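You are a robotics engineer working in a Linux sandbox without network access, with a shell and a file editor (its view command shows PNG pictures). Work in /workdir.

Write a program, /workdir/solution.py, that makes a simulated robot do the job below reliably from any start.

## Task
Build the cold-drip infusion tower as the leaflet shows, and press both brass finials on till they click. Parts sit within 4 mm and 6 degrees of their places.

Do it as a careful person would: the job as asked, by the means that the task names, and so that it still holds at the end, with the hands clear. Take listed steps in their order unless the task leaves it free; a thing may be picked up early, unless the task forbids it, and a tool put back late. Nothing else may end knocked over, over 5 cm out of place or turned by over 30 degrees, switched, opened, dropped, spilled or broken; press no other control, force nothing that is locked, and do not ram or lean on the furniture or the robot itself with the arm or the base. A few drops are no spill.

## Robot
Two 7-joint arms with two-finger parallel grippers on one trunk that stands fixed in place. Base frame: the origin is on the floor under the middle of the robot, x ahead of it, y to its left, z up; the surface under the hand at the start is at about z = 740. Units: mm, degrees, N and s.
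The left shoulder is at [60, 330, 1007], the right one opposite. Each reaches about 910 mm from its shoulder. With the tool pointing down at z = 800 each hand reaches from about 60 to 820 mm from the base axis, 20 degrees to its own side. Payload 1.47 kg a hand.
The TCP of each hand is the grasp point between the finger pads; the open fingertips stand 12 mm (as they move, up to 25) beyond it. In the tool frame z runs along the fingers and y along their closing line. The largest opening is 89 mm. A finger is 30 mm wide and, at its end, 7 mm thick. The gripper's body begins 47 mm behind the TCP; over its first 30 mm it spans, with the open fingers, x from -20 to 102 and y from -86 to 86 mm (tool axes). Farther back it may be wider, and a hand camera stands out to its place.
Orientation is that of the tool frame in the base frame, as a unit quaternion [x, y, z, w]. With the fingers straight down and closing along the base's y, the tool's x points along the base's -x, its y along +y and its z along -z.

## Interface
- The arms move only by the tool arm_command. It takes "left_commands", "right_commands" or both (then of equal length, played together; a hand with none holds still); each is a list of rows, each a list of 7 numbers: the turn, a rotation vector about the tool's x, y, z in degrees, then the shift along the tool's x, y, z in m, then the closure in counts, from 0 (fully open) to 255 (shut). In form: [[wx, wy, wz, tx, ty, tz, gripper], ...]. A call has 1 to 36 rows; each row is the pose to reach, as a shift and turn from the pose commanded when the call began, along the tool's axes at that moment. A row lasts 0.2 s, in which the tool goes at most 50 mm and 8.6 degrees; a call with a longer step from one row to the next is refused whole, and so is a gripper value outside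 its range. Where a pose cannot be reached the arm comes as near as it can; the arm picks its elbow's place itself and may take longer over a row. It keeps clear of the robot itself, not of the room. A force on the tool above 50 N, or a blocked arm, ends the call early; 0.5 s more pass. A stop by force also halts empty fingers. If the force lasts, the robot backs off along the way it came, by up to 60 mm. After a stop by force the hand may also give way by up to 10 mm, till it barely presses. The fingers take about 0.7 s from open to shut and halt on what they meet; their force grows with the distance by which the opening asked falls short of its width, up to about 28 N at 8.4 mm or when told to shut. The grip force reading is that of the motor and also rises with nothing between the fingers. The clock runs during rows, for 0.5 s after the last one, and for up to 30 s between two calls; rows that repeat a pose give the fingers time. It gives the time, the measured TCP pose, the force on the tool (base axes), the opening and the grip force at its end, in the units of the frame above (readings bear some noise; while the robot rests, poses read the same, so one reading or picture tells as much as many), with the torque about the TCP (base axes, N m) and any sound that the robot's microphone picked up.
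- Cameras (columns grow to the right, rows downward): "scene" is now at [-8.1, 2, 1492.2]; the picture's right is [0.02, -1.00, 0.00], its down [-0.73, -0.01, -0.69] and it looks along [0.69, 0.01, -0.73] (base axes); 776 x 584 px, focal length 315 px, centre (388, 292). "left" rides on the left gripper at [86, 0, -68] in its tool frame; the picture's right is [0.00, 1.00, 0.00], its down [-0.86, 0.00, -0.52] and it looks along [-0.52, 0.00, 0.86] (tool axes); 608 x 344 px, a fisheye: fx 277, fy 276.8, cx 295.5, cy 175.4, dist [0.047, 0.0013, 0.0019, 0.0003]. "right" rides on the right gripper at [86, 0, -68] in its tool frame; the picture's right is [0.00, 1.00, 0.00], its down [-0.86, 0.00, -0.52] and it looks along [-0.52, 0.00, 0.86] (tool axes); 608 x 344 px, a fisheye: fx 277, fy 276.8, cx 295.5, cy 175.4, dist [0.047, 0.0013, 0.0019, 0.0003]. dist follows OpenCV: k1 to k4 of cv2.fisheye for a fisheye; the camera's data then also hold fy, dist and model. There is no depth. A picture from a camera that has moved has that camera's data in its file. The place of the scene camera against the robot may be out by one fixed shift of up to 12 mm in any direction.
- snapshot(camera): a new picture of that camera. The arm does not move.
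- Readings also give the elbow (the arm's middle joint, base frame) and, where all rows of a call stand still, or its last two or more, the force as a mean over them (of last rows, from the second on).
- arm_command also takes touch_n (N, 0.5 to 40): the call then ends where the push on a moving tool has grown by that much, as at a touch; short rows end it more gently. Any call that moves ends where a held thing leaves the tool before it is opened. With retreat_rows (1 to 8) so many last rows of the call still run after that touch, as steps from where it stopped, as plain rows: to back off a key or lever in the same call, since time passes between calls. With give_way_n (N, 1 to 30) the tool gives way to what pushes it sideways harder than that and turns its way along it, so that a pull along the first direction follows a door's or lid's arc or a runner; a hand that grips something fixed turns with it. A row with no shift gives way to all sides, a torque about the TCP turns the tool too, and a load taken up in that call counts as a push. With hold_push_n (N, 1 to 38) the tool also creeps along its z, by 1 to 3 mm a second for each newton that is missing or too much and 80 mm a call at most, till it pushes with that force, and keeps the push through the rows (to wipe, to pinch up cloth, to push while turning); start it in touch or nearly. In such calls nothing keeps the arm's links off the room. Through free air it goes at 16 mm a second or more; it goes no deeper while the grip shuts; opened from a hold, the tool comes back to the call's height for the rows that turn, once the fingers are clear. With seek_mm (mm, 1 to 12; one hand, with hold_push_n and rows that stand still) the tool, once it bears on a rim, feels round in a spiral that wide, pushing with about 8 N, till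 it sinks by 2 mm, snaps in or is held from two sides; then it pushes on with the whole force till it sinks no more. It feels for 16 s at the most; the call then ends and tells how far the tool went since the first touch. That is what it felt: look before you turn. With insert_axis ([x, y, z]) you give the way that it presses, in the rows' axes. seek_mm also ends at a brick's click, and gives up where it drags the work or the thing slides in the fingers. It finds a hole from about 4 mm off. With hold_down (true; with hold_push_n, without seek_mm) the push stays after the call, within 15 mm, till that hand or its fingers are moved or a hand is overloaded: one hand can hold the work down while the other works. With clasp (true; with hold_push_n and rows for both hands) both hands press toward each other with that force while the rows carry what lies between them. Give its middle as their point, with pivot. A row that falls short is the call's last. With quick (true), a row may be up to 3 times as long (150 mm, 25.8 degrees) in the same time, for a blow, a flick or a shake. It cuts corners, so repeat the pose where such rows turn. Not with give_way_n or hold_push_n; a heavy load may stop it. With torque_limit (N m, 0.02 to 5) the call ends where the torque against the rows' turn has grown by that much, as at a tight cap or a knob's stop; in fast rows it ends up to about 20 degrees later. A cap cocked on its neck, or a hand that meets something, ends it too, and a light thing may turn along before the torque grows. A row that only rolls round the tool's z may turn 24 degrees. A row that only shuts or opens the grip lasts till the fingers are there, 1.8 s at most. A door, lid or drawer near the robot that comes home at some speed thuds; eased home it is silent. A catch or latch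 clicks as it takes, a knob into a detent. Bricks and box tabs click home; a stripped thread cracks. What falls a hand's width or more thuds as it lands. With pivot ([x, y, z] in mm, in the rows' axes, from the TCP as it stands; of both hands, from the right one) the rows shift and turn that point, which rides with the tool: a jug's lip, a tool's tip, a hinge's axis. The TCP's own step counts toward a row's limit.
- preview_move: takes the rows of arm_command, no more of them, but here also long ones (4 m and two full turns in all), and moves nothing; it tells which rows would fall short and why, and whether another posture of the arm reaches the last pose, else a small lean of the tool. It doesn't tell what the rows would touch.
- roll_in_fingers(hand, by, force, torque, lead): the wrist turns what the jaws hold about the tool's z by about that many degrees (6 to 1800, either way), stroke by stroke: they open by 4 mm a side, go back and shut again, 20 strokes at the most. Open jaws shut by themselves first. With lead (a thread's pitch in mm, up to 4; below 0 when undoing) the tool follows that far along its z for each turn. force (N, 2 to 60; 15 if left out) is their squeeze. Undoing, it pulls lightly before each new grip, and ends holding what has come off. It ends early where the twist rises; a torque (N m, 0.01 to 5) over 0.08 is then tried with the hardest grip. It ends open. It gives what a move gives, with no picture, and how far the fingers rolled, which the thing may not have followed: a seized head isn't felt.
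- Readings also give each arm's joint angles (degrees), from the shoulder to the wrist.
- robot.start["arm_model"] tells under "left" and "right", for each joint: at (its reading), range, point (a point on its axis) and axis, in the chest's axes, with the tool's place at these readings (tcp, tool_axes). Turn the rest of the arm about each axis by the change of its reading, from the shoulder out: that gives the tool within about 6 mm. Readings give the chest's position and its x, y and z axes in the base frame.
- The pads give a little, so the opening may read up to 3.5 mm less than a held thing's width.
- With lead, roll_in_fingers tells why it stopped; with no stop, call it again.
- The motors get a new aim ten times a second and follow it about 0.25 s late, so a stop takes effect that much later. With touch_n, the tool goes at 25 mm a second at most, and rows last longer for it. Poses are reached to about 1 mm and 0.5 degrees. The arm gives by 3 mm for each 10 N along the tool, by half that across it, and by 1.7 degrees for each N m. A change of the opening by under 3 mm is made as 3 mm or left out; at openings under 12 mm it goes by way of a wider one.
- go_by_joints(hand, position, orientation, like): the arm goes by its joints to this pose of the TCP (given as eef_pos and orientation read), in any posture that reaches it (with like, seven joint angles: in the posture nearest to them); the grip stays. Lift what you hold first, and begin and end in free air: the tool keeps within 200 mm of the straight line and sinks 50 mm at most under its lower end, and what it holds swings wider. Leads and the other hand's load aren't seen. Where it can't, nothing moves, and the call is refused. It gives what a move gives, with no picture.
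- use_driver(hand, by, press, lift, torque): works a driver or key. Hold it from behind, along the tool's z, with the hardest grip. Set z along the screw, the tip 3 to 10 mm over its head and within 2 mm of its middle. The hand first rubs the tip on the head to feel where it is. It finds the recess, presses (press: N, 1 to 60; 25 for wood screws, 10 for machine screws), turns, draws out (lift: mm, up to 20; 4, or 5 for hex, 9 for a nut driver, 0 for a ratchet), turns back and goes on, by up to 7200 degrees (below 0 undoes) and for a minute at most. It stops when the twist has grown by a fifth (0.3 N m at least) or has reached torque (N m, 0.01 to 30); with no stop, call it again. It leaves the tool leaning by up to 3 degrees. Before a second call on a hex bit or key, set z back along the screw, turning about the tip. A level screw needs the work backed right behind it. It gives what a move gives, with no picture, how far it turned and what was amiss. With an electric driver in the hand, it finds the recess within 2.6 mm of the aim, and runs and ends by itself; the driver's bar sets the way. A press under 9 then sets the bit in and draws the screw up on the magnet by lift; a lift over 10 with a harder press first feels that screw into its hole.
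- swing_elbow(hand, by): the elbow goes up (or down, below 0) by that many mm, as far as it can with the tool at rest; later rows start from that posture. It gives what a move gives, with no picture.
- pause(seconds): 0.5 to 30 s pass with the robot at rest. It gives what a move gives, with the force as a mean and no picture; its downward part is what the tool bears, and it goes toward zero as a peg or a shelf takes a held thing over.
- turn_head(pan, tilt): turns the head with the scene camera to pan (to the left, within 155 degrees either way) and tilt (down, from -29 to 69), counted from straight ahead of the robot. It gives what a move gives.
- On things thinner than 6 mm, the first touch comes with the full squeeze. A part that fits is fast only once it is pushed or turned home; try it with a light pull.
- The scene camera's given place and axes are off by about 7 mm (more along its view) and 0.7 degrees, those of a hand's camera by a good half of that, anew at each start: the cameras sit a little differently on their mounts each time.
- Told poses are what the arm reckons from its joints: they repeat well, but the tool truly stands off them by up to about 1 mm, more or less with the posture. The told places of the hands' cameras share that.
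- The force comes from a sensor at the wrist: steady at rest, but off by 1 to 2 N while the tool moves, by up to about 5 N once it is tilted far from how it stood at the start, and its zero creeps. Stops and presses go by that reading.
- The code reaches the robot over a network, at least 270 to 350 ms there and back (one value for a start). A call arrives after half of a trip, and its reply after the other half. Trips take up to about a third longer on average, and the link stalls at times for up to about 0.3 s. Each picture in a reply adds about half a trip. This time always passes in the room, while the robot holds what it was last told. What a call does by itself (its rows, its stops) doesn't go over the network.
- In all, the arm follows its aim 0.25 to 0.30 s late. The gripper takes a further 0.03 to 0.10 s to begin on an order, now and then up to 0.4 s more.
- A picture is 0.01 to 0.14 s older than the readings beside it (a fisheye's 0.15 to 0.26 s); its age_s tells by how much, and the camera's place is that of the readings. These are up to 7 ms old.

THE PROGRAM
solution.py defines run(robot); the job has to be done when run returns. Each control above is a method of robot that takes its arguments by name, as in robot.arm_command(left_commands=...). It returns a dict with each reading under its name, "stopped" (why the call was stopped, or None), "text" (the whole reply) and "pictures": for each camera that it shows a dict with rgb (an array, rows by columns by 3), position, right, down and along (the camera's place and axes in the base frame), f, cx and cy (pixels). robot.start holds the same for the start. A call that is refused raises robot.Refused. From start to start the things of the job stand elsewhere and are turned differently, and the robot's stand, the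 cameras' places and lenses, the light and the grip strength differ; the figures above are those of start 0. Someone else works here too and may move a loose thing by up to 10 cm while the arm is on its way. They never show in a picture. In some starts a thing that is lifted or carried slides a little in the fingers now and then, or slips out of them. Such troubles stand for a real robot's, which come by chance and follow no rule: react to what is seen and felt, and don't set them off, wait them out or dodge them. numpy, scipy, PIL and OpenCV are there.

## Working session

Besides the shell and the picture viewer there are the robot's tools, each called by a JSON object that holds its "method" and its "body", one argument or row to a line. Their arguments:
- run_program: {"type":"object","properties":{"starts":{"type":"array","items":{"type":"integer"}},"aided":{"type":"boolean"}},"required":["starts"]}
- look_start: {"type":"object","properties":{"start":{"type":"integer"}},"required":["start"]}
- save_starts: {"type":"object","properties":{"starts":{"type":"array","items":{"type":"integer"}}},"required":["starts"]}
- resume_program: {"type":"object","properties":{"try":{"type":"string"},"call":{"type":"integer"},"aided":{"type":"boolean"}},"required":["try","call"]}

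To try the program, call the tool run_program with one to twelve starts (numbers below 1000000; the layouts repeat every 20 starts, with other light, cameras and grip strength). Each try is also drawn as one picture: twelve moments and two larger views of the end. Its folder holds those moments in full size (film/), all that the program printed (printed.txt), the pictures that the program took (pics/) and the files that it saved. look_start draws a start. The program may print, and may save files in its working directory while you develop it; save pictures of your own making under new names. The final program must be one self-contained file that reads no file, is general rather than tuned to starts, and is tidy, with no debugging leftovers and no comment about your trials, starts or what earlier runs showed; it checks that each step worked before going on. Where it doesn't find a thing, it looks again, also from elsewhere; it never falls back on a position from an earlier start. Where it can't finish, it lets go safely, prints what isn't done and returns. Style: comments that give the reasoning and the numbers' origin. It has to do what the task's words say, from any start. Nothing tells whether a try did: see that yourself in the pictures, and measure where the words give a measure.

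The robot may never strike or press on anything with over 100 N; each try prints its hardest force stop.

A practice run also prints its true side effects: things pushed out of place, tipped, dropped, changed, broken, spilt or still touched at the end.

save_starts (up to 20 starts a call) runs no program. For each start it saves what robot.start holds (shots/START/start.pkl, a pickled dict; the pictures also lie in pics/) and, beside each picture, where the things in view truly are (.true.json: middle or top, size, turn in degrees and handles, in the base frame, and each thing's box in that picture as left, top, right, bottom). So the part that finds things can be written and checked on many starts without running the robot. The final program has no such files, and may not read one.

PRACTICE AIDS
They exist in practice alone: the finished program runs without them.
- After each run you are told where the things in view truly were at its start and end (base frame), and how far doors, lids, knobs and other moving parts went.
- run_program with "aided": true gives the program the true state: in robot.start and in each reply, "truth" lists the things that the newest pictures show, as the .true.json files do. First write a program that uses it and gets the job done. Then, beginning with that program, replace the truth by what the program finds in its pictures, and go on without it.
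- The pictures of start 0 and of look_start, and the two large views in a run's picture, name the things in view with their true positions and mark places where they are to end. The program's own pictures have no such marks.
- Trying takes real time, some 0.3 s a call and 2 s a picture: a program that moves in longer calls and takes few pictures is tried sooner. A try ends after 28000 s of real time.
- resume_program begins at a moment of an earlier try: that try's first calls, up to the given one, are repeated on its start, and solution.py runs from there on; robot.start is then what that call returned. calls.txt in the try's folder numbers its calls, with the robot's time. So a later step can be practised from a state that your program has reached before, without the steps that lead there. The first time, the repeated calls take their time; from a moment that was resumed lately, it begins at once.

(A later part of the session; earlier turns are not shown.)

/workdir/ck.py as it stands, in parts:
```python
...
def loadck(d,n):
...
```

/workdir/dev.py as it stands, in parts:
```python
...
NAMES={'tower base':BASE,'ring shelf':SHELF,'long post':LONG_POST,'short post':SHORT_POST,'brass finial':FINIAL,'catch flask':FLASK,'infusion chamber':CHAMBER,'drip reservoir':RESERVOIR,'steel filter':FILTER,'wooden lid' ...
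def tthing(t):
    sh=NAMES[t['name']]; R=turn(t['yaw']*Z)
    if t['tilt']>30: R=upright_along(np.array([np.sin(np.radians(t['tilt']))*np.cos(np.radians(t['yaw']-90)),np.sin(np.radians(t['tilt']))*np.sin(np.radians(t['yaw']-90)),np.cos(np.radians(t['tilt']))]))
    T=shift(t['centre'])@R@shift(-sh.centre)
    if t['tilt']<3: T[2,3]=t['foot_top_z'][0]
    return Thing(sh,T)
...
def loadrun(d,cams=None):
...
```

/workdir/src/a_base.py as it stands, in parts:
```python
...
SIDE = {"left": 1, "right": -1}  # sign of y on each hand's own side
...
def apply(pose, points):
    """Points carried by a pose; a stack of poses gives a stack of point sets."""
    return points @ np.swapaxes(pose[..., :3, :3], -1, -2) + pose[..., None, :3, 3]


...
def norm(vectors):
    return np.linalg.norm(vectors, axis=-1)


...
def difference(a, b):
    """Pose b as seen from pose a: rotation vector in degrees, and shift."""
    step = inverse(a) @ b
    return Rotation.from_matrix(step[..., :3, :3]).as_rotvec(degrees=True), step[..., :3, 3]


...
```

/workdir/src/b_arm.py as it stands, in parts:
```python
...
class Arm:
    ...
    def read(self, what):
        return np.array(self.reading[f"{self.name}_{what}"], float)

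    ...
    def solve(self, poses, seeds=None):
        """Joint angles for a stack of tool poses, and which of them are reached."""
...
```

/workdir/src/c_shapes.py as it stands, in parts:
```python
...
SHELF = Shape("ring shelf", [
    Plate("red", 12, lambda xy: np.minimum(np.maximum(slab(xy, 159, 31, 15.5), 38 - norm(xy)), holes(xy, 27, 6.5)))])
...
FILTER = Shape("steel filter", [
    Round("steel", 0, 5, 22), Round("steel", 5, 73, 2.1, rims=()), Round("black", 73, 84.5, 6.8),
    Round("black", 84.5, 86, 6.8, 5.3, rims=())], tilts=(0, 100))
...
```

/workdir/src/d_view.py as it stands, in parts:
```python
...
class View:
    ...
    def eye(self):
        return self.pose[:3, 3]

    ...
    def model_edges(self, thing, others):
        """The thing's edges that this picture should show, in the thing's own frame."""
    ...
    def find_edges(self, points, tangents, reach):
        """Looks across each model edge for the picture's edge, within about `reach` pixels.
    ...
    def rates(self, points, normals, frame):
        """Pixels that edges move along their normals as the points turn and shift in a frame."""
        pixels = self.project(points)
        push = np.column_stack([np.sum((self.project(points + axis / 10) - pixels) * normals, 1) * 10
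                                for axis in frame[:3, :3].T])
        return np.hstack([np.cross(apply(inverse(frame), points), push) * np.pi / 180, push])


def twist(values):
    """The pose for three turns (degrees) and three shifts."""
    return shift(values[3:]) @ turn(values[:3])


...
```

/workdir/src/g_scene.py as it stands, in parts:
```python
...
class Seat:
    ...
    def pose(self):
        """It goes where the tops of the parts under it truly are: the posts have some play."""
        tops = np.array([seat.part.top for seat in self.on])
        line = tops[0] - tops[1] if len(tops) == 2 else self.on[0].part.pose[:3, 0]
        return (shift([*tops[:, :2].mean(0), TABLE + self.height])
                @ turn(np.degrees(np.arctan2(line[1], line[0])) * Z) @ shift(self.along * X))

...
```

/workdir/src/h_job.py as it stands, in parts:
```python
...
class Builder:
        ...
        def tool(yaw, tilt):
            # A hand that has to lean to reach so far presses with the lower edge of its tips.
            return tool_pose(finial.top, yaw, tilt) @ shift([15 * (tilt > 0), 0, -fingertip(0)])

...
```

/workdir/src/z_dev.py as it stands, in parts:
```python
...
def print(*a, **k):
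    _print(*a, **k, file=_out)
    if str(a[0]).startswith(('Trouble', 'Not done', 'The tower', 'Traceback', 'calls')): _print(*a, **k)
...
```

```bash
cd /workdir; cat src/e_find.py; cat src/z_dev.py
```

```text
# ------------------------------------------------------------------ finding things

# Which of the maps in `material_maps` shows each material.
CHANNEL = {"red": 0, "brass": 1, "valve": 1, "dark": 2, "black": 2, "glass": 3, "steel": 3}
CELL = 4.0  # mm between the places tried
LAYER = 6.0  # mm between the heights sampled
# Where parts can be: all that the two hands reach in front of the robot.
AREA = np.array([[200.0, -640], [940, 600]])


def ramp(values, low, high):
    return np.clip((values - low) / (high - low), 0, 1)


def tints(rgb):
    """Logarithms of red over green and green over blue, which shade hardly changes."""
    return -np.diff(np.log(rgb + 6), axis=-1)


def learn_cast(views):
    """The table is grey and fills most of the work area, so its median tint is the cast."""
    grid = np.mgrid[420:740:10, -350:350:10, TABLE:TABLE + 1].reshape(3, -1).T
    colours = [view.sample(view.rgb, view.project(grid))[view.sees(grid, [])] for view in views]
    views[0].camera.cast = np.median(tints(np.vstack(colours)), axis=0)


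def material_maps(view):
    """How much each pixel looks like red wood, brass, something dark, and glass or steel."""
    warm, yellow = np.moveaxis(tints(view.rgb) - view.camera.cast, -1, 0)
    grey = 1 - ramp(np.hypot(warm, yellow), 0.08, 0.2)
    light = np.log(view.rgb.mean(2) + 6)
    light -= np.median(light[(grey > 0.5) & (view.clear > 0)])
    dark = ramp(-light, 0.45, 1.1)
    # Glass and steel are as grey as the table, but for their fine lines.
    lines = abs(cv2.GaussianBlur(light, (0, 0), 0.8) - cv2.GaussianBlur(light, (0, 0), 2.5))
    # Paper has such lines too, but is warmer; near coloured things the lines are theirs.
    plain = cv2.erode(grey * (1 - dark), np.ones((7, 7))) * ramp(-cv2.GaussianBlur(warm, (0, 0), 3), -0.035, -0.01)
    marks = cv2.GaussianBlur(ramp(lines, 0.008, 0.03) * plain, (0, 0), 1.5)
    return np.dstack([ramp(warm - 0.75 * yellow, 0.02, 0.1), ramp(yellow - warm, 0.03, 0.38), dark, marks]).astype(np.float32)


class Volume:
    """The materials that several pictures show, averaged at each point over an area.

    `taken` are points known to lie in other things.
    """

    def __init__(self, views, area=AREA, taken=np.empty((0, 3))):
        self.views, self.taken, self.layers = views, taken, {}
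        self.maps = [material_maps(view) for view in views]
        self.grid = np.moveaxis(np.mgrid[area[0, 0]:area[1, 0]:CELL, area[0, 1]:area[1, 1]:CELL, 0:1], 0, -1)[:, :, 0]

    def layer(self, z):
        if z not in self.layers:
            points, total, count = self.grid + z * Z, 0, 0.02
            for view, maps in zip(self.views, self.maps):
                pixels = view.project(points)
                # Nearer pictures show more, and count for more.
                weight = view.sample(view.clear, pixels) * (400 / norm(points - view.eye)) ** 2
                total, count = total + view.sample(maps, pixels) * weight[..., None], count + weight
            self.layers[z] = (total / count[..., None]).astype(np.float32)
        return self.layers[z]

    def match(self, shape, pose):
        """For each place: how much more of its materials lies within the shape than round it."""
        reach = CELL * np.ceil(shape.size / CELL + 5)
        cells = np.moveaxis(np.mgrid[-reach:reach + 1:CELL, -reach:reach + 1:CELL, 0:1], 0, -1)[:, :, 0]
        heights = np.arange(TABLE + LAYER / 2, apply(pose, shape.skin)[:, 2].max(), LAYER)
        local = apply(inverse(pose), cells + heights[:, None, None, None] * Z)
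        scores = []
        faint = ("glass", "valve") if pose[2, 2] > 0.9 else ("glass",)  # a standing reservoir shades its valve
        pieces = [piece for piece in shape.pieces if piece.material not in faint] or shape.pieces
        for channel in {CHANNEL[piece.material] for piece in pieces}:
            depth = np.max([p.depth(local) for p in pieces if CHANNEL[p.material] == channel], axis=0)
            # Lines spread beyond the body that draws them.
            within = ramp(depth + (7 if channel == CHANNEL["glass"] else 0), -2, 1)
            if shape.racked and pose[2, 2] > 0.99 and pose[2, 3] == TABLE + shape.racked:
                within[heights < TABLE + 36] = 0  # hidden in its holder
            near, far = (ndimage.maximum_filter(within, (1, size, size)) for size in (3, 7))
            kernels = within / within.sum() - (far - near) / (far - near).sum()
            scores.append(sum(cv2.filter2D(self.layer(z)[..., channel], -1, kernel, borderType=cv2.BORDER_CONSTANT)
                              for z, kernel in zip(heights, kernels) if kernel.any()))
        return np.prod(np.maximum(scores, 0), axis=0) ** (1 / len(scores))

    def clearness(self, thing):
        """1, or less where the thing's glass should be but the pictures show wood or black."""
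        glass = thing.skin[thing.shape.materials == "glass"]
        if not len(glass):
            return 1.0
        murk = [view.sample(maps, view.project(glass))[view.sees(glass, [])][:, [0, 2]].max(1)
                for view, maps in zip(self.views, self.maps)]
        return (1 - np.concatenate([*murk, [0]]).mean()) ** 2

    def candidates(self, shape, others, count, astray):
        """The best matches clear of other things, as (score, thing); some share a place."""
        peaks = []
        for pose in shape.resting_poses(astray):
            score = self.match(shape, pose)
            tops = np.argwhere((score == ndimage.maximum_filter(score, 7)) & (score > 0.05))
            tops = sorted(map(tuple, tops), key=lambda cell: -score[cell])[:count]
            peaks += [(score[cell], Thing(shape, shift(self.grid[cell]) @ pose, astray)) for cell in tops]
        chosen = []
        # Most things stand as they were laid out, so the many ways to lie must not crowd those out.
        for upright, quota in ((True, count // 2), (False, count)):
            for score, thing in sorted(peaks, key=lambda peak: -peak[0]):
                if len(chosen) == quota:
                    break
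                rivals = [other for _, other in chosen if norm(thing.centre - other.centre) < 30]
                fresh = all(angle(thing.pose[:3, 2], other.pose[:3, 2]) > 19 for other in rivals)
                if fresh and len(rivals) < max(4, count // 3) and (thing.lean < 20 or not upright):
                    if not any(map(thing.overlaps, others)) and np.sum(thing.depth(self.taken) > 0) < 10:
                        chosen.append((score, thing))
        return chosen


def resting_spread(thing):
    """How a thing at rest may be off from a rough pose: turns about x, y, z and shifts."""
    if thing.astray:
        return [8, 8, 10, 8, 8, 6]
    if thing.shape.flat:
        return [0, 0, 8, 8, 8, 0]
    return [0.3, 0.3, 0, 8, 8, 0] if thing.lean < 20 else [1, 1, 15, 8, 8, 0.3]


# How many matches to try, and whether in odd poses. Each round is for when the ones before have failed.
ROUNDS = [(16, False), (64, False), (24, True)]


def search(shape, volume, others, count, astray):
    """Things of this shape that the pictures may show, as (belief, thing), best first."""
    found = []
    for colour, thing in volume.candidates(shape, others, count, astray):
        views = [view for view in volume.views if view.sees(thing.skin[::20], []).mean() > 0.5]
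        views = sorted(views, key=lambda view: norm(view.eye - thing.centre))[:6]
        if views:
            # The ends of a long flat part may be far out, since colour tells its heading poorly.
            for reach in (10, 4) if shape.flat else (4,):
                edges = fit(thing, views, resting_spread(thing), others, reach=reach)
            thing.note = (colour, edges)  # dev
            # A finial is mostly found lying, and all else standing.
            likelihood = 0.65 if astray else 1 if (thing.lean > 20) == (shape is FINIAL) else 0.8
            found.append((np.sqrt(colour) * edges * volume.clearness(thing) * likelihood, thing))
    return sorted(found, key=lambda pair: -pair[0])


CHANCE = 0.2  # the share of its edges that a part may seem to show where it is not


def end_on(thing, view):
    """Whether a glass is seen from its open end. It then shows only what its wall bends towards the eye."""
    return thing.shape.glassy and angle(view.eye - thing.centre, thing.pose[:3, 2]) < 12


def plain(thing, view=None):
    """The share of its edges that a part shows at the least from close by; glass shows fewer."""
    return CHANCE if view and end_on(thing, view) else 0.33 if thing.shape.glassy else 0.45


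def locate(part, view, others, clutter):
    """Measures a loose part from close by, and looks round for it if it is not there.

    Returns the share of its edges that were found.
    """
    def measured(thing):
        return fit(thing, [view], resting_spread(thing), others, reach=6), thing

    share, best = measured(Thing(part.shape, part.pose, part.astray))
    # Things get moved by up to 100 mm. Clutter close to the part may be the part itself, wrongly posed.
    volume = Volume([view], part.centre[:2] + [[-150], [150]], clutter[norm(clutter - part.centre) > 90])
    for count, astray in ROUNDS:
        for _, rival in search(part.shape, volume, others, count // 2, astray):
            # Where the part shows plainly, only a better pose at that same place can replace it.
            if share < plain(part) or rival.overlaps(best):
                # It must win clearly, and the more so in an odd pose, which is freer to fit.
                value = measured(rival)[0] * min(volume.clearness(rival) / 0.8, 1) - (0.15 if astray else 0.08)
                if value > max(share, 0.8 * plain(part)):
                    share, best = value, rival
        if share > plain(part) + 0.1:
            break
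    share, best = measured(best)
    part.pose, part.astray = best.pose, best.astray
    return share


def find_slide(part, view, pads, pulled, play, bumped):
    """Measures a held part, which can slide along the pads by `play` and swing between them.

    `pads` is the tool's frame, moved to where the part was gripped. One picture tells little
    along its sight, so only the ways that a part can go are tried: down, or along `pulled`,
    which in the tool's frame was down when it was lifted; once `bumped`, up and round too.
    """
    spread = np.array([0.5, 1.5, 1 if part.shape.flat else 0.3, 0.6, 0.5, 0.6])
    down = unit(-pads[2, :3] * [1, 0, 1])
    slides = [far * down for far in np.arange(-8 * bumped, play, 2)]
    slides += [far * pulled for far in np.arange(2, play, 2) if angle(pulled, down) > 20]
    rivals = [(Thing(part.shape, pads @ shift(slide) @ turn(swing * Y) @ inverse(pads) @ part.pose), slide, swing)
              for swing in (range(-24, 25, 6) if bumped else [0]) for slide in slides]
    if end_on(part, view):
        rivals = []
    share = fit(part, [view], spread, frame=pads, reach=3)
    # Mostly it has not moved, so a rival has to win by more than the count's own scatter.
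    best = view.evidence(part, 1) + 0.8 * np.sqrt(len(view.model_edges(part, [])[0]))
    for rival, slide, swing in sorted(rivals, key=lambda rival: -view.evidence(rival[0], 2))[:4]:
        value = fit(rival, [view], spread * [1, 1 + bumped, 1, 1.5, 1, 1.5], frame=pads @ shift(slide), reach=3)
        evidence = view.evidence(rival, 1) - 0.2 * (norm(slide) + abs(swing) / 3)
        if evidence > best:
            best, share, part.pose = evidence, value, rival.pose
    return share


def stereo(a, b):
    """Points on whatever stands on the table, from two pictures taken side by side."""
    across = unit(b.eye - a.eye)
    ahead = unit(a.pose[:3, 2] - across * (a.pose[:3, 2] @ across))
    # Both are redrawn so that a point shows in the same row: columns are angles along the baseline.
    step, disparities = 1 / a.picture["f"], 112
    pitch, sweep = np.mgrid[-1.1:1.1:step, -1.12 - disparities * step:1.12:step]
    rays = (np.sin(sweep)[..., None] * across + np.cos(sweep)[..., None]
            * (np.cos(pitch)[..., None] * ahead + np.sin(pitch)[..., None] * np.cross(ahead, across)))
    images, clear = [], []
    for view in (a, b):
        pixels = view.project(view.eye + rays)
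        images.append(view.sample(np.log(view.rgb + 20), pixels))
        clear.append(view.sample(view.clear, pixels) > 0)
    matcher = cv2.StereoSGBM_create(0, disparities, 5, 600, 2400, 1, 63, 20, 40, 1)
    disparity = matcher.compute(*(np.clip((image - 3) * 97, 0, 255).astype(np.uint8) for image in images)) / 16
    # Only sharp edges across the baseline are trusted: bare surfaces and shadows mislead.
    slopes = [[norm(cv2.Sobel(image, cv2.CV_32F, *way, scale=1 / 8)) for way in ((1, 0), (0, 1))] for image in images]
    sharp = [in_row > np.maximum(0.07, 0.4 * in_column) for in_row, in_column in slopes]
    rows, columns = np.nonzero(clear[0] & sharp[0] & (disparity > 15))
    shifts = disparity[rows, columns]
    good = (clear[1] & sharp[1])[rows, (columns - shifts).round().astype(int)]
    ranges = norm(b.eye - a.eye) * np.cos(sweep[rows, columns] - shifts * step) / np.sin(shifts * step)
    points = (a.eye + rays[rows, columns] * ranges[:, None])[good]
    return points[(points[:, 2] > TABLE + 14) & (points[:, 2] < TABLE + 290) & (points[:, 0] > AREA[0, 0] + 40)]


def find_clutter(pairs, views, things):
    """Points that fill all else on the table, from its top down: holders, leaflets, bottles."""
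    points = np.vstack([stereo(a, b) for a, b in pairs])
    points = points[thin_out(points, 3)]
    # The parts have shapes of their own, and must not leave a ghost when they are taken.
    points = points[np.all([thing.depth(points) < -14 for thing in things], axis=0)]
    # A mismatch hangs in the air: from other sides, bare table shows in its place.
    seen, busy = 0, 0
    for view in views:
        contrast = cv2.morphologyEx(np.log(view.rgb + 20), cv2.MORPH_GRADIENT, np.ones((5, 5))).max(2)
        visible = view.sees(points, [])
        seen, busy = seen + visible, busy + visible * (view.sample(contrast, view.project(points)) > 0.15)
    points = points[(busy >= 0.85 * seen) & (seen > 2)]
    for radius, least in ((15, 6), (40, 20)):
        points = points[cKDTree(points).query_ball_point(points, radius, return_length=True) >= least]
    columns = points[:, None] - np.outer(range(0, 290, 8), Z)
    # Nothing stands on a part, so a point that hangs over one is a mismatch too.
    columns = columns[np.all([thing.depth(columns.reshape(-1, 3)).reshape(columns.shape[:2]).max(1) < 0
                              for thing in things], axis=0)]
    columns = columns[columns[..., 2] > TABLE]
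    return columns[thin_out(columns, 8)]


def find_wall(views):
    """The y at which the grey table meets the wall on its left; far off if it doesn't."""
    strip = np.moveaxis(np.mgrid[480:800:10, 380:900:2, TABLE:TABLE + 1], 0, -1)[:, :, 0]
    colour = [np.where(view.sample(view.clear, view.project(strip)) > 0,
                       np.sum(tints(view.sample(view.rgb, view.project(strip))) - view.camera.cast, -1), np.nan)
              for view in views]
    colour = np.ma.median(np.ma.masked_invalid(np.vstack(colour)), axis=0).filled(1)
    return strip[0, np.flatnonzero(ndimage.median_filter(colour, 15) < 0.1).max(initial=0), 1]



# ---- development harness (not part of the final file)
import pickle as _pk, traceback as _tb, time as _tm
class _Log:
    def __init__(s, robot):
        s._r = robot; s.start = robot.start; s.Refused = robot.Refused; s.calls = []; s.truth = {}
    def __getattr__(s, name):
        def call(**kw):
            try:
                out = getattr(s._r, name)(**kw)
            except s._r.Refused as e:
                s.calls.append((name, kw, 'REFUSED ' + str(e))); print('  [refused]', name, e); raise
            o = dict(out); o['pictures'] = {c: {k: v for k, v in p.items() if k != 'rgb'} for c, p in out.get('pictures', {}).items()}
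            s.calls.append((name, kw, o)); _DEV['n'] = len(s.calls)
            for t in out.get('truth') or []: _DEV['truth'].append(dict(t, n=len(s.calls)))
            return out
        return call
_DEV = {'n': 0, 'truth': []}
_print = print; _out = open('dev.txt', 'w', buffering=1)
def print(*a, **k):
    _print(*a, **k, file=_out)
    if str(a[0]).startswith(('Trouble', 'Not done', 'The tower', 'Traceback', 'calls')): _print(*a, **k)
_NAMES = {'base': 'tower base', 'finial': 'brass finial'}
def dev_err(th):
    """estimate minus truth (newest picture that shows such a thing near)"""
    if th.pose is None: return 'LOST'
    c = [t for t in _DEV['truth'] if t['name'] == _NAMES.get(th.shape.name, th.shape.name)]
    if not c: return ''
    near = [t for t in c if norm(th.centre - t['centre']) < 30]
    t = max(near, key=lambda t: t['n']) if near else min(c, key=lambda t: norm(th.centre - t['centre']))
    s = f"err{(th.centre - t['centre']).round(1)} lean {th.lean:.1f}/{t['tilt']}"
    if th.shape.flat: s += f" dyaw {(np.degrees(np.arctan2(th.pose[1, 0], th.pose[0, 0])) - t['yaw'] + 90) % 180 - 90:.1f}"
    return s + ('' if t['n'] >= _DEV['n'] - 1 else ' (old)')
def dev_text(arm):
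    return [l for l in arm.reading['text'].split('\n') if not l.startswith(('left_', 'right_', 'chest', 'head', 'clock', 'stops so', 'left joints', 'right joints')) and 'changed by as much' not in l]
def dev_tip(b, arm, seat):
    return ''
import os as _os
class _P(_pk.Pickler):
    def persistent_id(s, o):
        if isinstance(o, _Log): return 'robot'
        if isinstance(o, (Shape, type)):
            for k, v in globals().items():
                if v is o and (isinstance(o, Shape) or o.__module__ == Shape.__module__): return k
class _U(_pk.Unpickler):
    def persistent_load(s, k): return s.robot if k == 'robot' else globals()[k]
def dev_checkpoint(b, sure):
    keep = [a.reading for a in b.arms]
    for a in b.arms: a.reading = None
    _P(open(f'ck_{_DEV["n"] + _DEV.get("base", 0):04d}.pkl', 'wb')).dump((b, sure))
    for a, r in zip(b.arms, keep): a.reading = r
_run = run
def run(robot):
    np.set_printoptions(precision=1, suppress=True, linewidth=200)
    log = _Log(robot); t = _tm.process_time()
    try:
        if robot.start['clock'] > 1:
            f = open('/workdir/resume.txt').read().strip(); u = _U(open(f, 'rb')); u.robot = log; b, sure = u.load()
            _DEV['base'] = int(f[-8:-4])
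            for a in b.arms: a.reading = robot.start
            if sure:
                real = b.survey
                def once(): del b.survey
                b.survey = once; ck = dev_checkpoint
                globals()['dev_checkpoint'] = lambda b, s: ck(b, s) if 'survey' not in b.__dict__ else 0
            if 'experiment' in globals(): experiment(b)
            else: b.build(); b.finish()
        else:
            _run(log)
    except Exception:
        print(_tb.format_exc())
    finally:
        st = {k: v for k, v in robot.start.items() if k != 'pictures'}
        _pk.dump((st, log.calls), open('log.pkl', 'wb'))
        print('calls', len(log.calls), 'cpu', round(_tm.process_time() - t))
```

```bash
cd /workdir; cat dev.py ck.py t48.py t49.py t47.py; cat ed.py
```

```text
import pickle,sys,time,glob,json,os
exec(''.join(open(f).read() for f in sorted(glob.glob('src/[a-y]_*.py'))))
dev_err=dev_text=dev_tip=dev_checkpoint=lambda *a:''; _DEV={'n':0}
from geo import save,plane
np.set_printoptions(precision=2,suppress=True,linewidth=200)
NAMES={'tower base':BASE,'ring shelf':SHELF,'long post':LONG_POST,'short post':SHORT_POST,'brass finial':FINIAL,'catch flask':FLASK,'infusion chamber':CHAMBER,'drip reservoir':RESERVOIR,'steel filter':FILTER,'wooden lid':LID}
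def tthing(t):
    sh=NAMES[t['name']]; R=turn(t['yaw']*Z)
    if t['tilt']>30: R=upright_along(np.array([np.sin(np.radians(t['tilt']))*np.cos(np.radians(t['yaw']-90)),np.sin(np.radians(t['tilt']))*np.sin(np.radians(t['yaw']-90)),np.cos(np.radians(t['tilt']))]))
    T=shift(t['centre'])@R@shift(-sh.centre)
    if t['tilt']<3: T[2,3]=t['foot_top_z'][0]
    return Thing(sh,T)
def truth(s):
    from tools_truth import things
    return [tthing(t) for t in things(s%20) if t['name'] in NAMES]
def loadrun(d,cams=None):
    st,calls=pickle.load(open(d+'/log.pkl','rb')); cams=cams or {h:Camera() for h in SIDE}; last=dict(st); V=[]; files=iter(sorted(glob.glob(d+'/pics/*.png'))[-max(1,sum(n=='snapshot' for n,_,_ in calls)):])
    for i,(n,kw,o) in enumerate(calls):
        if isinstance(o,str): continue
        if n!='snapshot': last=o; continue
        h=kw['camera']; f=next(files)
        if h=='scene': continue
        p=dict(o['pictures'][h]); p['rgb']=cv2.imread(f)[...,::-1].copy()
        T=shift(last[h+'_eef_pos']); T[:3,:3]=Rotation.from_quat(last[h+'_orientation']).as_matrix()
        v=View(p,cams[h],T,last[h+"_width"]); v.width=last[h+"_width"]; v.hand=h; v.n=i+1; v.truth=o.get('truth'); V.append(v)
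    return V,cams
def oldview(f,cam,width=89):
    h,p=list(pickle.load(open(f,'rb'))['pictures'].items())[0]
    C=shift(p['position']); C[:3,:3]=np.column_stack([p['right'],p['down'],p['along']])
    M=shift([86.5,0,-68]); M[:3,:3]=np.column_stack([[0,1,0],[-.8558,0,-.5173],[-.5173,0,.8558]])
    v=View(p,cam,C@inverse(M),width); v.hand=h; return v
def draw(v,things,k=1,crop=None,others=(),gamma=.75):
    im=(255*(v.picture['rgb']/255.)**gamma).astype('u1'); x0=y0=0
    if crop:
        c=v.project(things[0].centre[None])[0]; r=crop if crop>1 else int(things[0].shape.size*290/norm(things[0].centre-v.eye))+6
        x0,y0=int(c[0])-r,int(c[1])-r; im=cv2.warpAffine(im,np.array([[1.,0,-x0],[0,1,-y0]]),(2*r,2*r))
        if k>20: k=k/(2*r)
    im=cv2.resize(im,None,fx=k,fy=k,interpolation=cv2.INTER_CUBIC)
    if not crop:
        for c in cv2.findContours(v.clear,cv2.RETR_LIST,cv2.CHAIN_APPROX_SIMPLE)[0]: cv2.polylines(im,[(c*k).astype('i4')],True,(0,0,255))
    for t in things:
        p,tn=v.model_edges(t,[o for o in [*things,*others] if o is not t])
        if not len(p): continue
        P=apply(t.pose,p); w=v.find_edges(P,tn@t.pose[:3,:3].T,1)[2]
        for u,ww in zip((v.project(P)-[x0,y0]+.5)*k-.5,w): cv2.circle(im,tuple(int(round(a)) for a in u),1 if k>2.5 else 0,(0,255,0) if ww>.4 else (255,0,255),-1)
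    return im
def calrun(d):
    """views of a run with calibrated cameras"""
    V,cams=loadrun(d); f=d+'/cal.pkl'
    if os.path.exists(f):
        for h,(c,k) in pickle.load(open(f,'rb')).items(): cams[h].correction=c; cams[h].cast=k
        return V,cams
    own={h:[v for v in V[:14] if v.hand==h] for h in SIDE}
    for o in own.values(): learn_cast(o)
    base=search(BASE,Volume(V[:14]),[],3)[0][1]
    for o in own.values(): fit(base,o,[0,0,5,10,10,0],reach=6,calibrate=True)
    pickle.dump({h:(c.correction,c.cast) for h,c in cams.items()},open(f,'wb'))
    return V,cams
def vtruth(v,shape=None):
    return [tthing(t) for t in v.truth if t['name'] in NAMES and shape in (None,NAMES[t['name']])]
def sheet(ims,cols,name='v/a.png'):
    h=max(i.shape[0] for i in ims); w=max(i.shape[1] for i in ims)
    ims=[cv2.copyMakeBorder(i,0,h-i.shape[0],0,w-i.shape[1],0) for i in ims]
    ims+= [ims[0]*0]*(-len(ims)%cols)
    cv2.imwrite(name,np.vstack([np.hstack(ims[i:i+cols]) for i in range(0,len(ims),cols)])[...,::-1])
exec(open('dev.py').read())
class R:
    Refused=Exception
def loadck(d,n):
    st,calls=pickle.load(open(d+'/log.pkl','rb')); r=R(); r.start=st
    class U(pickle.Unpickler):
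        def persistent_load(s,k): return r if k=='robot' else globals()[k]
    b,sure=U(open(f'{d}/ck_{n:04d}.pkl','rb')).load()
    last=[o for nm,kw,o in calls[:n] if nm!='snapshot' and not isinstance(o,str)][-1]
    for a in b.arms: a.reading=last
    return b
# camera-side error of close measurements, in the tool frame, per run and hand
exec(open('ck.py').read())
import re
for d in sorted(glob.glob('runs/02[45]_start*')):
    b=loadck(d,sorted(int(f[-8:-4]) for f in glob.glob(d+'/ck_*'))[1])
    st,calls=pickle.load(open(d+'/log.pkl','rb')); E={h:[] for h in SIDE}
    for l in open(d+'/dev.txt'):
        if l.startswith('PICK'): h='left' if ' left ' in l else 'right'; n=int(l.split()[-1]); opaque=not re.search('flask|chamber|reserv',l)
        if l.startswith('   near') and opaque and 'old' not in l:
            e=np.array(re.search(r'err\[(.*?)\]',l)[1].split(),float)
            k=[i for i in range(n,len(calls)) if calls[i][0]=='snapshot'][1]; o=calls[k-1][2]
            if abs(e).max()<6: E[h].append(Rotation.from_quat(o[h+'_orientation']).as_matrix().T@e)
    print(d[5:],*[f"{h} {np.mean(E[h],0).round(1)[:2]} corr {np.concatenate(difference(np.eye(4),b.cameras[h].correction)).round(1)}" for h in SIDE if E[h]])
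exec(open('ck.py').read())
ims=[]
for d,i in (('runs/025_start102',7),('runs/025_start113',9)):
    b=loadck(d,sorted(int(f[-8:-4]) for f in glob.glob(d+'/ck_*'))[1]); V,_=loadrun(d,b.cameras); v=V[i]; k=5
    im=(255*(v.picture['rgb']/255.)**.55).astype('u1'); im=cv2.resize(im,None,fx=k,fy=k,interpolation=cv2.INTER_CUBIC)
    tip=fingertip(89); print(v.width,tip)
    for s in (1,-1):
        for x in (-15,15):
            for y in (0,7):
                for z in (0,37):
                    u=(v.project(apply(v.tool,np.array([[x,s*(44.5+y),tip-z]])))[0]+.5)*k-.5
                    cv2.circle(im,tuple(u.round().astype(int).tolist()),2,(255,0,0) if y else (0,255,0),-1)
    ims+=[im[195*k:325*k,110*k:230*k],im[195*k:325*k,365*k:485*k]]
sheet(ims,2)
exec(open('ck.py').read())
b=loadck('runs/025_start116',306); L,Rr=b.arms
for q in ([71,32,11,112,-99,70,142],[71,30,11,113,-98,70,140],[71,28,11,113,-97,69,138],[72,21,10,115,-95,67,133]):
    T,P,A=L.forward(np.array(q,float)); print(q,'tcp',T[0,:3,3].round(),'z',T[0,:3,2].round(2),'x',T[0,:3,0].round(2),'elbow',P[0,3].round(),'wrist',P[0,5].round(), 'gap',b.room(L).arm_gaps(np.array([q],float)))
T,P,A=Rr.forward(Rr.joints); print(T[0,:3].round(2),P[0].round())
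# all refusals of short moves
for d in sorted(glob.glob('runs/02[3-9]_start*')):
    st,calls=pickle.load(open(d+'/log.pkl','rb')); last=st
    for i,(n,kw,o) in enumerate(calls,1):
        if isinstance(o,str):
            h=kw['hand']; q=np.array(last[h+'_joint angles']); g=np.array(kw['like'])
            if d[-3:]!='116' or i<308: print(d[5:],i,h,q.round(),g.round(),o[8:40])
        elif n!='snapshot': last=o
def sub(f,a,b,n=1):
    s=open(f).read(); assert s.count(a)>=1,(f,a); open(f,'w').write(s.replace(a,b) if n==0 else s.replace(a,b,n))
def between(f,a,b,new):
    s=open(f).read(); i=s.index(a); j=s.index(b,i) if b else len(s); open(f,'w').write(s[:i]+new+s[j:])
```

```bash
cd /workdir; export OMP_NUM_THREADS=1 OPENBLAS_NUM_THREADS=1; cp -r src old/src_ctx7; python3 -u t47.py 2>&1 | head -60; cat t9.py
```

```text
[71, 32, 11, 112, -99, 70, 142] tcp [ 346. -212.  874.] z [ 0.95 -0.17 -0.28] x [ 0.28 -0.04  0.96] elbow [ 115.  139. 1228.] wrist [ 137. -127. 1000.] gap [23.64]
[71, 30, 11, 113, -98, 70, 140] tcp [ 345. -208.  886.] z [ 0.95 -0.16 -0.28] x [ 0.28 -0.05  0.96] elbow [ 113.  146. 1235.] wrist [ 136. -124. 1011.] gap [25.]
[71, 28, 11, 113, -97, 69, 138] tcp [ 344. -211.  902.] z [ 0.94 -0.17 -0.29] x [ 0.28 -0.05  0.96] elbow [ 110.  154. 1242.] wrist [ 136. -123. 1027.] gap [24.18]
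[72, 21, 10, 115, -95, 67, 133] tcp [ 338. -210.  952.] z [ 0.94 -0.19 -0.28] x [ 0.27 -0.06  0.96] elbow [  98.  181. 1262.] wrist [ 131. -112. 1072.] gap [25.]
[[   0.96   -0.28   -0.01  177.78]
 [  -0.28   -0.95   -0.15 -331.92]
 [   0.03    0.14   -0.99 1223.53]] [[  60. -330. 1007.]
 [  60. -330. 1007.]
 [-166. -245. 1172.]
 [-136. -247. 1215.]
 [ 108. -276. 1466.]
 [ 108. -276. 1466.]
 [ 180. -310. 1372.]]
023_start63 251 left [ 39.  22.  12. 117.  -4.  40. -47.] [ 63.   3.  10. 102. -83. 116. 107.] it found no way there; nothing m
023_start66 184 right [11. 33.  8. 98. -2. 51. 62.] [ 11. -15.  10.  80. -97.  81. 127.] it found no way there; nothing m
023_start70 267 left [ 16.  30.   8. 103.  -7.  47.  69.] [-17.   9.  10.  82.  88. 137. -90.] it found no way there; nothing m
023_start72 271 left [ 18.  23.  10. 115.  -7.  41.  12.] [ -4.  19.  10.  70.  90. 142. -86.] it found no way there; nothing m
023_start72 302 right [ -5. -11.  10. 158.   1.  33.  84.] [ -14.   11.   10.   91.   74.  139. -109.] it found no way there; nothing m
023_start76 320 left [  13.   -2.   10.  149.    5.   35. -119.] [ 88.   8.  10. 128. -77. 106. 138.] it found no way there; nothing m
024_start88 205 left [ 39. -15.  10.  80.  -6.  37.  45.] [  -5.   45.   10.   75.   71.  110. -121.] it found no way there; nothing m
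024_start89 231 left [ 56.  28.  11. 108.  -8.  44.  33.] [ -1.  27.  10.  59.  89. 114. -84.] it found no way there; nothing m
024_start90 437 left [15. 34. 10. 96.  3. 54. 62.] [ -0.  15.  10.  68.  81. 122. -87.] it found no way there; nothing m
024_start91 204 right [ 25.  25.  10. 111.  -8.  43.  68.] [  7.  25.  10.  60.  86.  92. -85.] it found no way there; nothing m
024_start95 223 right [-21. -56.  10. 112.  -0. 122.   1.] [ 24.   1.  10. 142.   1.  37. -65.] it found no way there; nothing m
024_start97 226 left [ 20.  11.  12. 132.  -1.  38. -95.] [ 49.  28.  10.  56. -93.  77.  83.] it found no way there; nothing m
025_start103 319 right [ 3. 48.  8. 74. 19. 51. 99.] [   5.    5.   10.  103.   78.   69. -104.] it found no way there; nothing m
025_start105 251 left [ 46.  14.  11.  81. -39. 118.  -4.] [  68.   44.   10.   92. -101.  120.  131.] it found no way there; nothing m
025_start105 253 left [ 57.  29.  10.  86. -70. 119.  63.] [  68.   44.   10.   92. -101.  120.  131.] it found no way there; nothing m
025_start116 307 left [  71.   43.   12.  110. -104.   72.  150.] [ 72.  21.  10. 115. -95.  67. 133.] it found no way there; nothing m
__name__='x'
exec(open('t19.py').read())
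for n in [int(a) for a in sys.argv[1:] if a.isdigit()] or range(20):
    b,S=setup(n); t0=time.time(); out=[]; S.outline=cv2.convexHull(np.float32([t.centre[:2] for t in S.things()]))
    for seat in S.seats[1:]:
        while seat.shape is LONG_POST:
            p=b.plan_ahead()
            if not p: break
            p.part.pose=p.goal.pose; out.append(f'[{p.arm.name[0]}{p.cost:.0f}/{p.angles[1]:.0f} {time.time()-t0:.0f}s]')
        parts=[p for p in S.loose if p.shape is seat.shape]
        if not parts: out.append('?'); p=Thing(seat.shape)
        else:
            c,a,p,an,po,_=b.best_plan(S,seat,parts); out.append(f'{a.name[0]}{c:.0f}/{an[1]}'); S.loose.remove(p)
        p.pose=seat.pose; seat.part=p
    print(n,round(time.time()-t0),' '.join(out),flush=True)
```

```bash
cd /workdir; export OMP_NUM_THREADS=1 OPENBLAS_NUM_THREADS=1
cat > t50.py <<'E'
# cameras calibrated against the truth, near and far views together
exec(open('ck.py').read())
out={}
for d in sorted(glob.glob('runs/02[45]_start*')):
    b=loadck(d,sorted(int(f[-8:-4]) for f in glob.glob(d+'/ck_*'))[1]); V,cams=loadrun(d,b.cameras)
    for h in SIDE:
        cam=cams[h]; before=np.concatenate(difference(np.eye(4),cam.correction)); items=[]
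        for v in V:
            if v.hand!=h or not v.truth: continue
            T=[(t,tthing(t)) for t in v.truth if t['name'] in NAMES]; allt=[x for _,x in T]
            for t,x in T:
                if t['tilt']<.6 and not x.shape.glassy and x.shape is not FILTER and norm(x.centre-v.eye)<450 and (norm(x.centre-v.tool[:3,3])>45 or v.width>60 and x.shape is not SHELF):
                    p,tn=v.model_edges(x,[o for o in allt if o is not x])
                    if len(p)>30: items.append((v,apply(x.pose,p),tn@x.pose[:3,:3].T,norm(x.centre-v.eye)))
        val=before.copy()
        for w in (5,4,3,2,1.5,1.2,1.2,1.2):
            N=np.diag(1/np.array([2,2,2,20,20,20.])**2); g=-N@val
            for v,P,Tn,r in items:
                n,o,wt=v.find_edges(P,Tn,w); J=-v.rates(P,n,v.pose); wt=wt*min(1,100/len(P)); N+=J.T*wt@J; g+=J.T*wt@o
            val+=np.linalg.solve(N,g); cam.correction=twist(val)
        out[d,h]=(before,val,len(items),sum(r<200 for *_,r in items))
        print(d[5:],h,before,val,out[d,h][2:],flush=True)
pickle.dump(out,open('v/truecal.pkl','wb'))
E
time timeout 560 python3 -u t50.py
```

```text
024_start83 left [-0.1   0.18 -0.62  2.06 -0.27  3.31] [ 0.09  0.19 -0.6   1.    0.46  4.02] (327, np.int64(57))
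024_start83 right [-0.11 -0.4  -0.11  0.33  5.65 -1.84] [ 0.05 -0.43 -0.01  0.02  6.59 -1.11] (118, np.int64(10))
024_start84 left [-0.23 -0.06 -0.27 -2.2   3.67 -5.46] [-0.35 -0.32 -0.22 -0.24  2.6  -4.4 ] (222, np.int64(34))
024_start84 right [-0.17 -0.25  0.3   1.17  3.57 -0.47] [-0.11 -0.2   0.23  1.3   2.9  -0.75] (64, np.int64(16))
024_start87 left [ 0.13 -0.34 -0.57  0.89  2.5  -0.71] [ 0.2  -0.39 -0.5  -0.06  2.33  0.37] (134, np.int64(24))
024_start87 right [ 0.54 -0.24  0.06  0.2   1.77 -2.53] [ 0.62 -0.18  0.1  -1.03  0.98 -0.63] (115, np.int64(24))
024_start88 left [-0.29  0.18  0.05  0.57  3.35 -5.36] [-0.12  0.22  0.07  0.32  2.98 -4.23] (232, np.int64(41))
024_start88 right [-0.09 -0.04  0.4  -2.47 -5.38 -5.93] [-0.07 -0.06  0.37 -2.32 -5.64 -4.5 ] (94, np.int64(20))
024_start89 left [  0.06   0.19   0.03   0.37   3.54 -15.24] [  0.29   0.6    0.05  -3.04   3.52 -14.1 ] (163, np.int64(19))
024_start89 right [-0.12  0.28 -0.07 -4.53  0.87 -2.49] [-0.11  0.35 -0.03 -5.35  0.68 -2.15] (131, np.int64(23))
024_start90 left [ 0.26 -0.05 -0.18  3.65  3.9   6.05] [ 0.01 -0.07 -0.25  3.64  2.24  7.52] (468, np.int64(81))
024_start90 right [-0.33  0.64 -0.34  0.02 -5.35  2.12] [-0.11  0.6  -0.41 -0.03 -4.47  3.32] (179, np.int64(16))
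024_start91 left [-0.44  0.33  0.35  4.59 -0.45  3.82] [-0.47  0.12  0.23  5.04  0.18  4.29] (250, np.int64(54))
024_start91 right [-0.39  0.2   0.2   0.21  3.77  2.8 ] [-0.33  0.26  0.2  -0.87  4.03  3.23] (50, np.int64(8))
024_start94 left [-0.31 -0.12 -0.29  2.51 -0.25  3.58] [-0.24 -0.09 -0.14  1.96 -0.14  4.83] (199, np.int64(43))
024_start94 right [-0.16 -0.57 -0.13 -2.06  1.3  -5.27] [-0.12 -0.52 -0.03 -2.51  0.96 -4.38] (96, np.int64(11))
024_start95 left [-0.38  0.05  0.01 -0.15 -2.16 -1.79] [-0.04 -0.1   0.04  1.13  0.5  -1.57] (325, np.int64(30))
024_start95 right [-0.22  0.2  -0.04  2.49  3.99 -8.13] [-0.36  0.22 -0.09  2.15  2.56 -7.15] (322, np.int64(32))
024_start96 left [ 0.08  0.11  0.23 -0.97 -0.11  3.9 ] [ 0.14  0.45  0.04 -3.84  0.03  6.24] (134, np.int64(25))
024_start96 right [ 0.04  0.43  0.04  2.09 -2.21 -0.17] [-0.06  0.48  0.14  1.17 -2.71  2.1 ] (136, np.int64(34))
024_start97 left [ 0.01 -0.32  0.06 -0.47  3.75  0.04] [-0.14 -0.32  0.11  0.81  3.02  0.62] (127, np.int64(24))
024_start97 right [ 0.66 -0.03 -0.25  2.97  1.03  0.32] [ 0.33 -0.03 -0.19  1.99 -0.14  1.44] (126, np.int64(28))
024_start99 left [-0.16  0.11 -0.68 -1.09  6.22 -2.74] [-0.04 -0.03 -0.39 -0.82  6.31 -2.84] (178, np.int64(30))
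024_start99 right [-0.52  0.23 -0.01  4.31 -1.47  0.29] [-0.45  0.19  0.35  5.07 -1.91  0.67] (96, np.int64(20))
025_start100 left [-0.44  0.18 -0.24 -1.8  -4.19  0.03] [-0.37  0.16 -0.16 -0.68 -3.29  0.78] (179, np.int64(37))
025_start100 right [0.01 0.25 0.39 0.92 2.97 5.6 ] [-0.25  0.56  0.42 -1.45  2.43  6.35] (114, np.int64(32))
025_start101 left [-0.51  0.15  0.22  1.42  2.31 -5.65] [-0.08  0.1   0.17  1.89  6.03 -4.62] (220, np.int64(44))
025_start101 right [-0.32 -0.09  0.07 -0.03 -1.21  4.47] [-0.27 -0.06  0.16 -0.75 -1.25  5.15] (98, np.int64(21))
025_start102 left [-0.51  0.22  0.06  1.55  1.77  1.85] [-0.25  0.35  0.09  0.64  3.02  3.22] (165, np.int64(34))
025_start102 right [ 0.11  0.39  0.01  3.99 -1.52  3.97] [ 0.07  0.39  0.1   3.95 -2.07  5.3 ] (105, np.int64(23))
025_start103 left [ 0.13  0.11 -0.19  0.81 -2.7  -1.08] [ 0.26 -0.05 -0.11  1.32 -1.86 -1.27] (298, np.int64(62))
025_start103 right [-0.58  0.02 -0.32  2.03  0.14  3.75] [-0.43  0.07 -0.06  0.88  1.63  4.98] (83, np.int64(8))
025_start105 left [-0.14 -0.43  0.05  4.21  2.88  7.43] [-0.   -0.18  0.03  1.49  3.56  8.99] (186, np.int64(40))
025_start105 right [ 0.08  0.05  0.32  2.49 -2.41 -2.66] [ 0.03 -0.17  0.46  3.75 -3.87 -1.38] (129, np.int64(35))
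025_start110 left [-0.49 -0.03  0.23  2.28  0.92  0.11] [-0.56  0.1   0.31  1.03 -0.07  0.99] (248, np.int64(44))
025_start110 right [-0.02 -0.16 -0.15  0.12  0.78  4.09] [-0.11 -0.19 -0.11  0.29  0.13  5.81] (54, np.int64(14))
025_start112 left [ 0.14 -0.17  0.11  2.01  0.39 -5.19] [ 0.15  0.    0.28  0.56 -0.02 -4.14] (206, np.int64(28))
025_start112 right [ 0.03 -0.2   0.05  0.63 -2.47  3.03] [ 0.03 -0.21  0.21  0.45 -2.21  4.49] (116, np.int64(26))
025_start113 left [-0.57 -0.1   0.07  4.24 -0.35  2.72] [-0.35 -0.08  0.12  3.89  1.09  4.13] (163, np.int64(29))
025_start113 right [-0.47 -0.29  0.21  0.81 -2.54  2.95] [-0.21 -0.25  0.19  0.39 -1.94  4.26] (143, np.int64(30))
025_start115 left [-0.36  0.01 -0.24  1.01 -5.96  1.86] [-0.25 -0.   -0.21  1.03 -5.17  1.69] (147, np.int64(25))
025_start115 right [-0.15 -0.63 -0.32 -4.7   2.96  0.59] [-0.38 -0.64 -0.57 -5.67  1.28  1.11] (114, np.int64(28))
025_start116 left [-0.25  0.3   0.15  1.51  2.39 -0.78] [-0.41  0.52  0.26 -0.69  1.16  1.19] (179, np.int64(25))
025_start116 right [-0.24  0.11 -0.18 -5.44 -3.29 -3.41] [-0.04 -0.08 -0.11 -4.35 -1.7  -1.61] (93, np.int64(19))
025_start118 left [-0.02 -0.04 -0.63 -1.34 -3.7  -0.96] [ 0.12  0.06 -0.48 -2.45 -3.06 -0.26] (148, np.int64(20))
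025_start118 right [-0.   -0.25 -0.16 -1.01 -0.83 -8.9 ] [ 0.17  0.01 -0.   -2.29  1.03 -9.02] (146, np.int64(26))
025_start135 left [-0.56  0.33  0.23 -2.67 -1.34 -0.13] [-0.38  0.39  0.23 -3.31 -0.27  0.27] (248, np.int64(28))
025_start135 right [-0.13  0.2   0.33  0.78  4.37  8.69] [-0.31  0.34 -0.03 -0.32  2.41  8.73] (356, np.int64(90))
real	2m31.940s
user	2m29.636s
sys	0m1.569s
```

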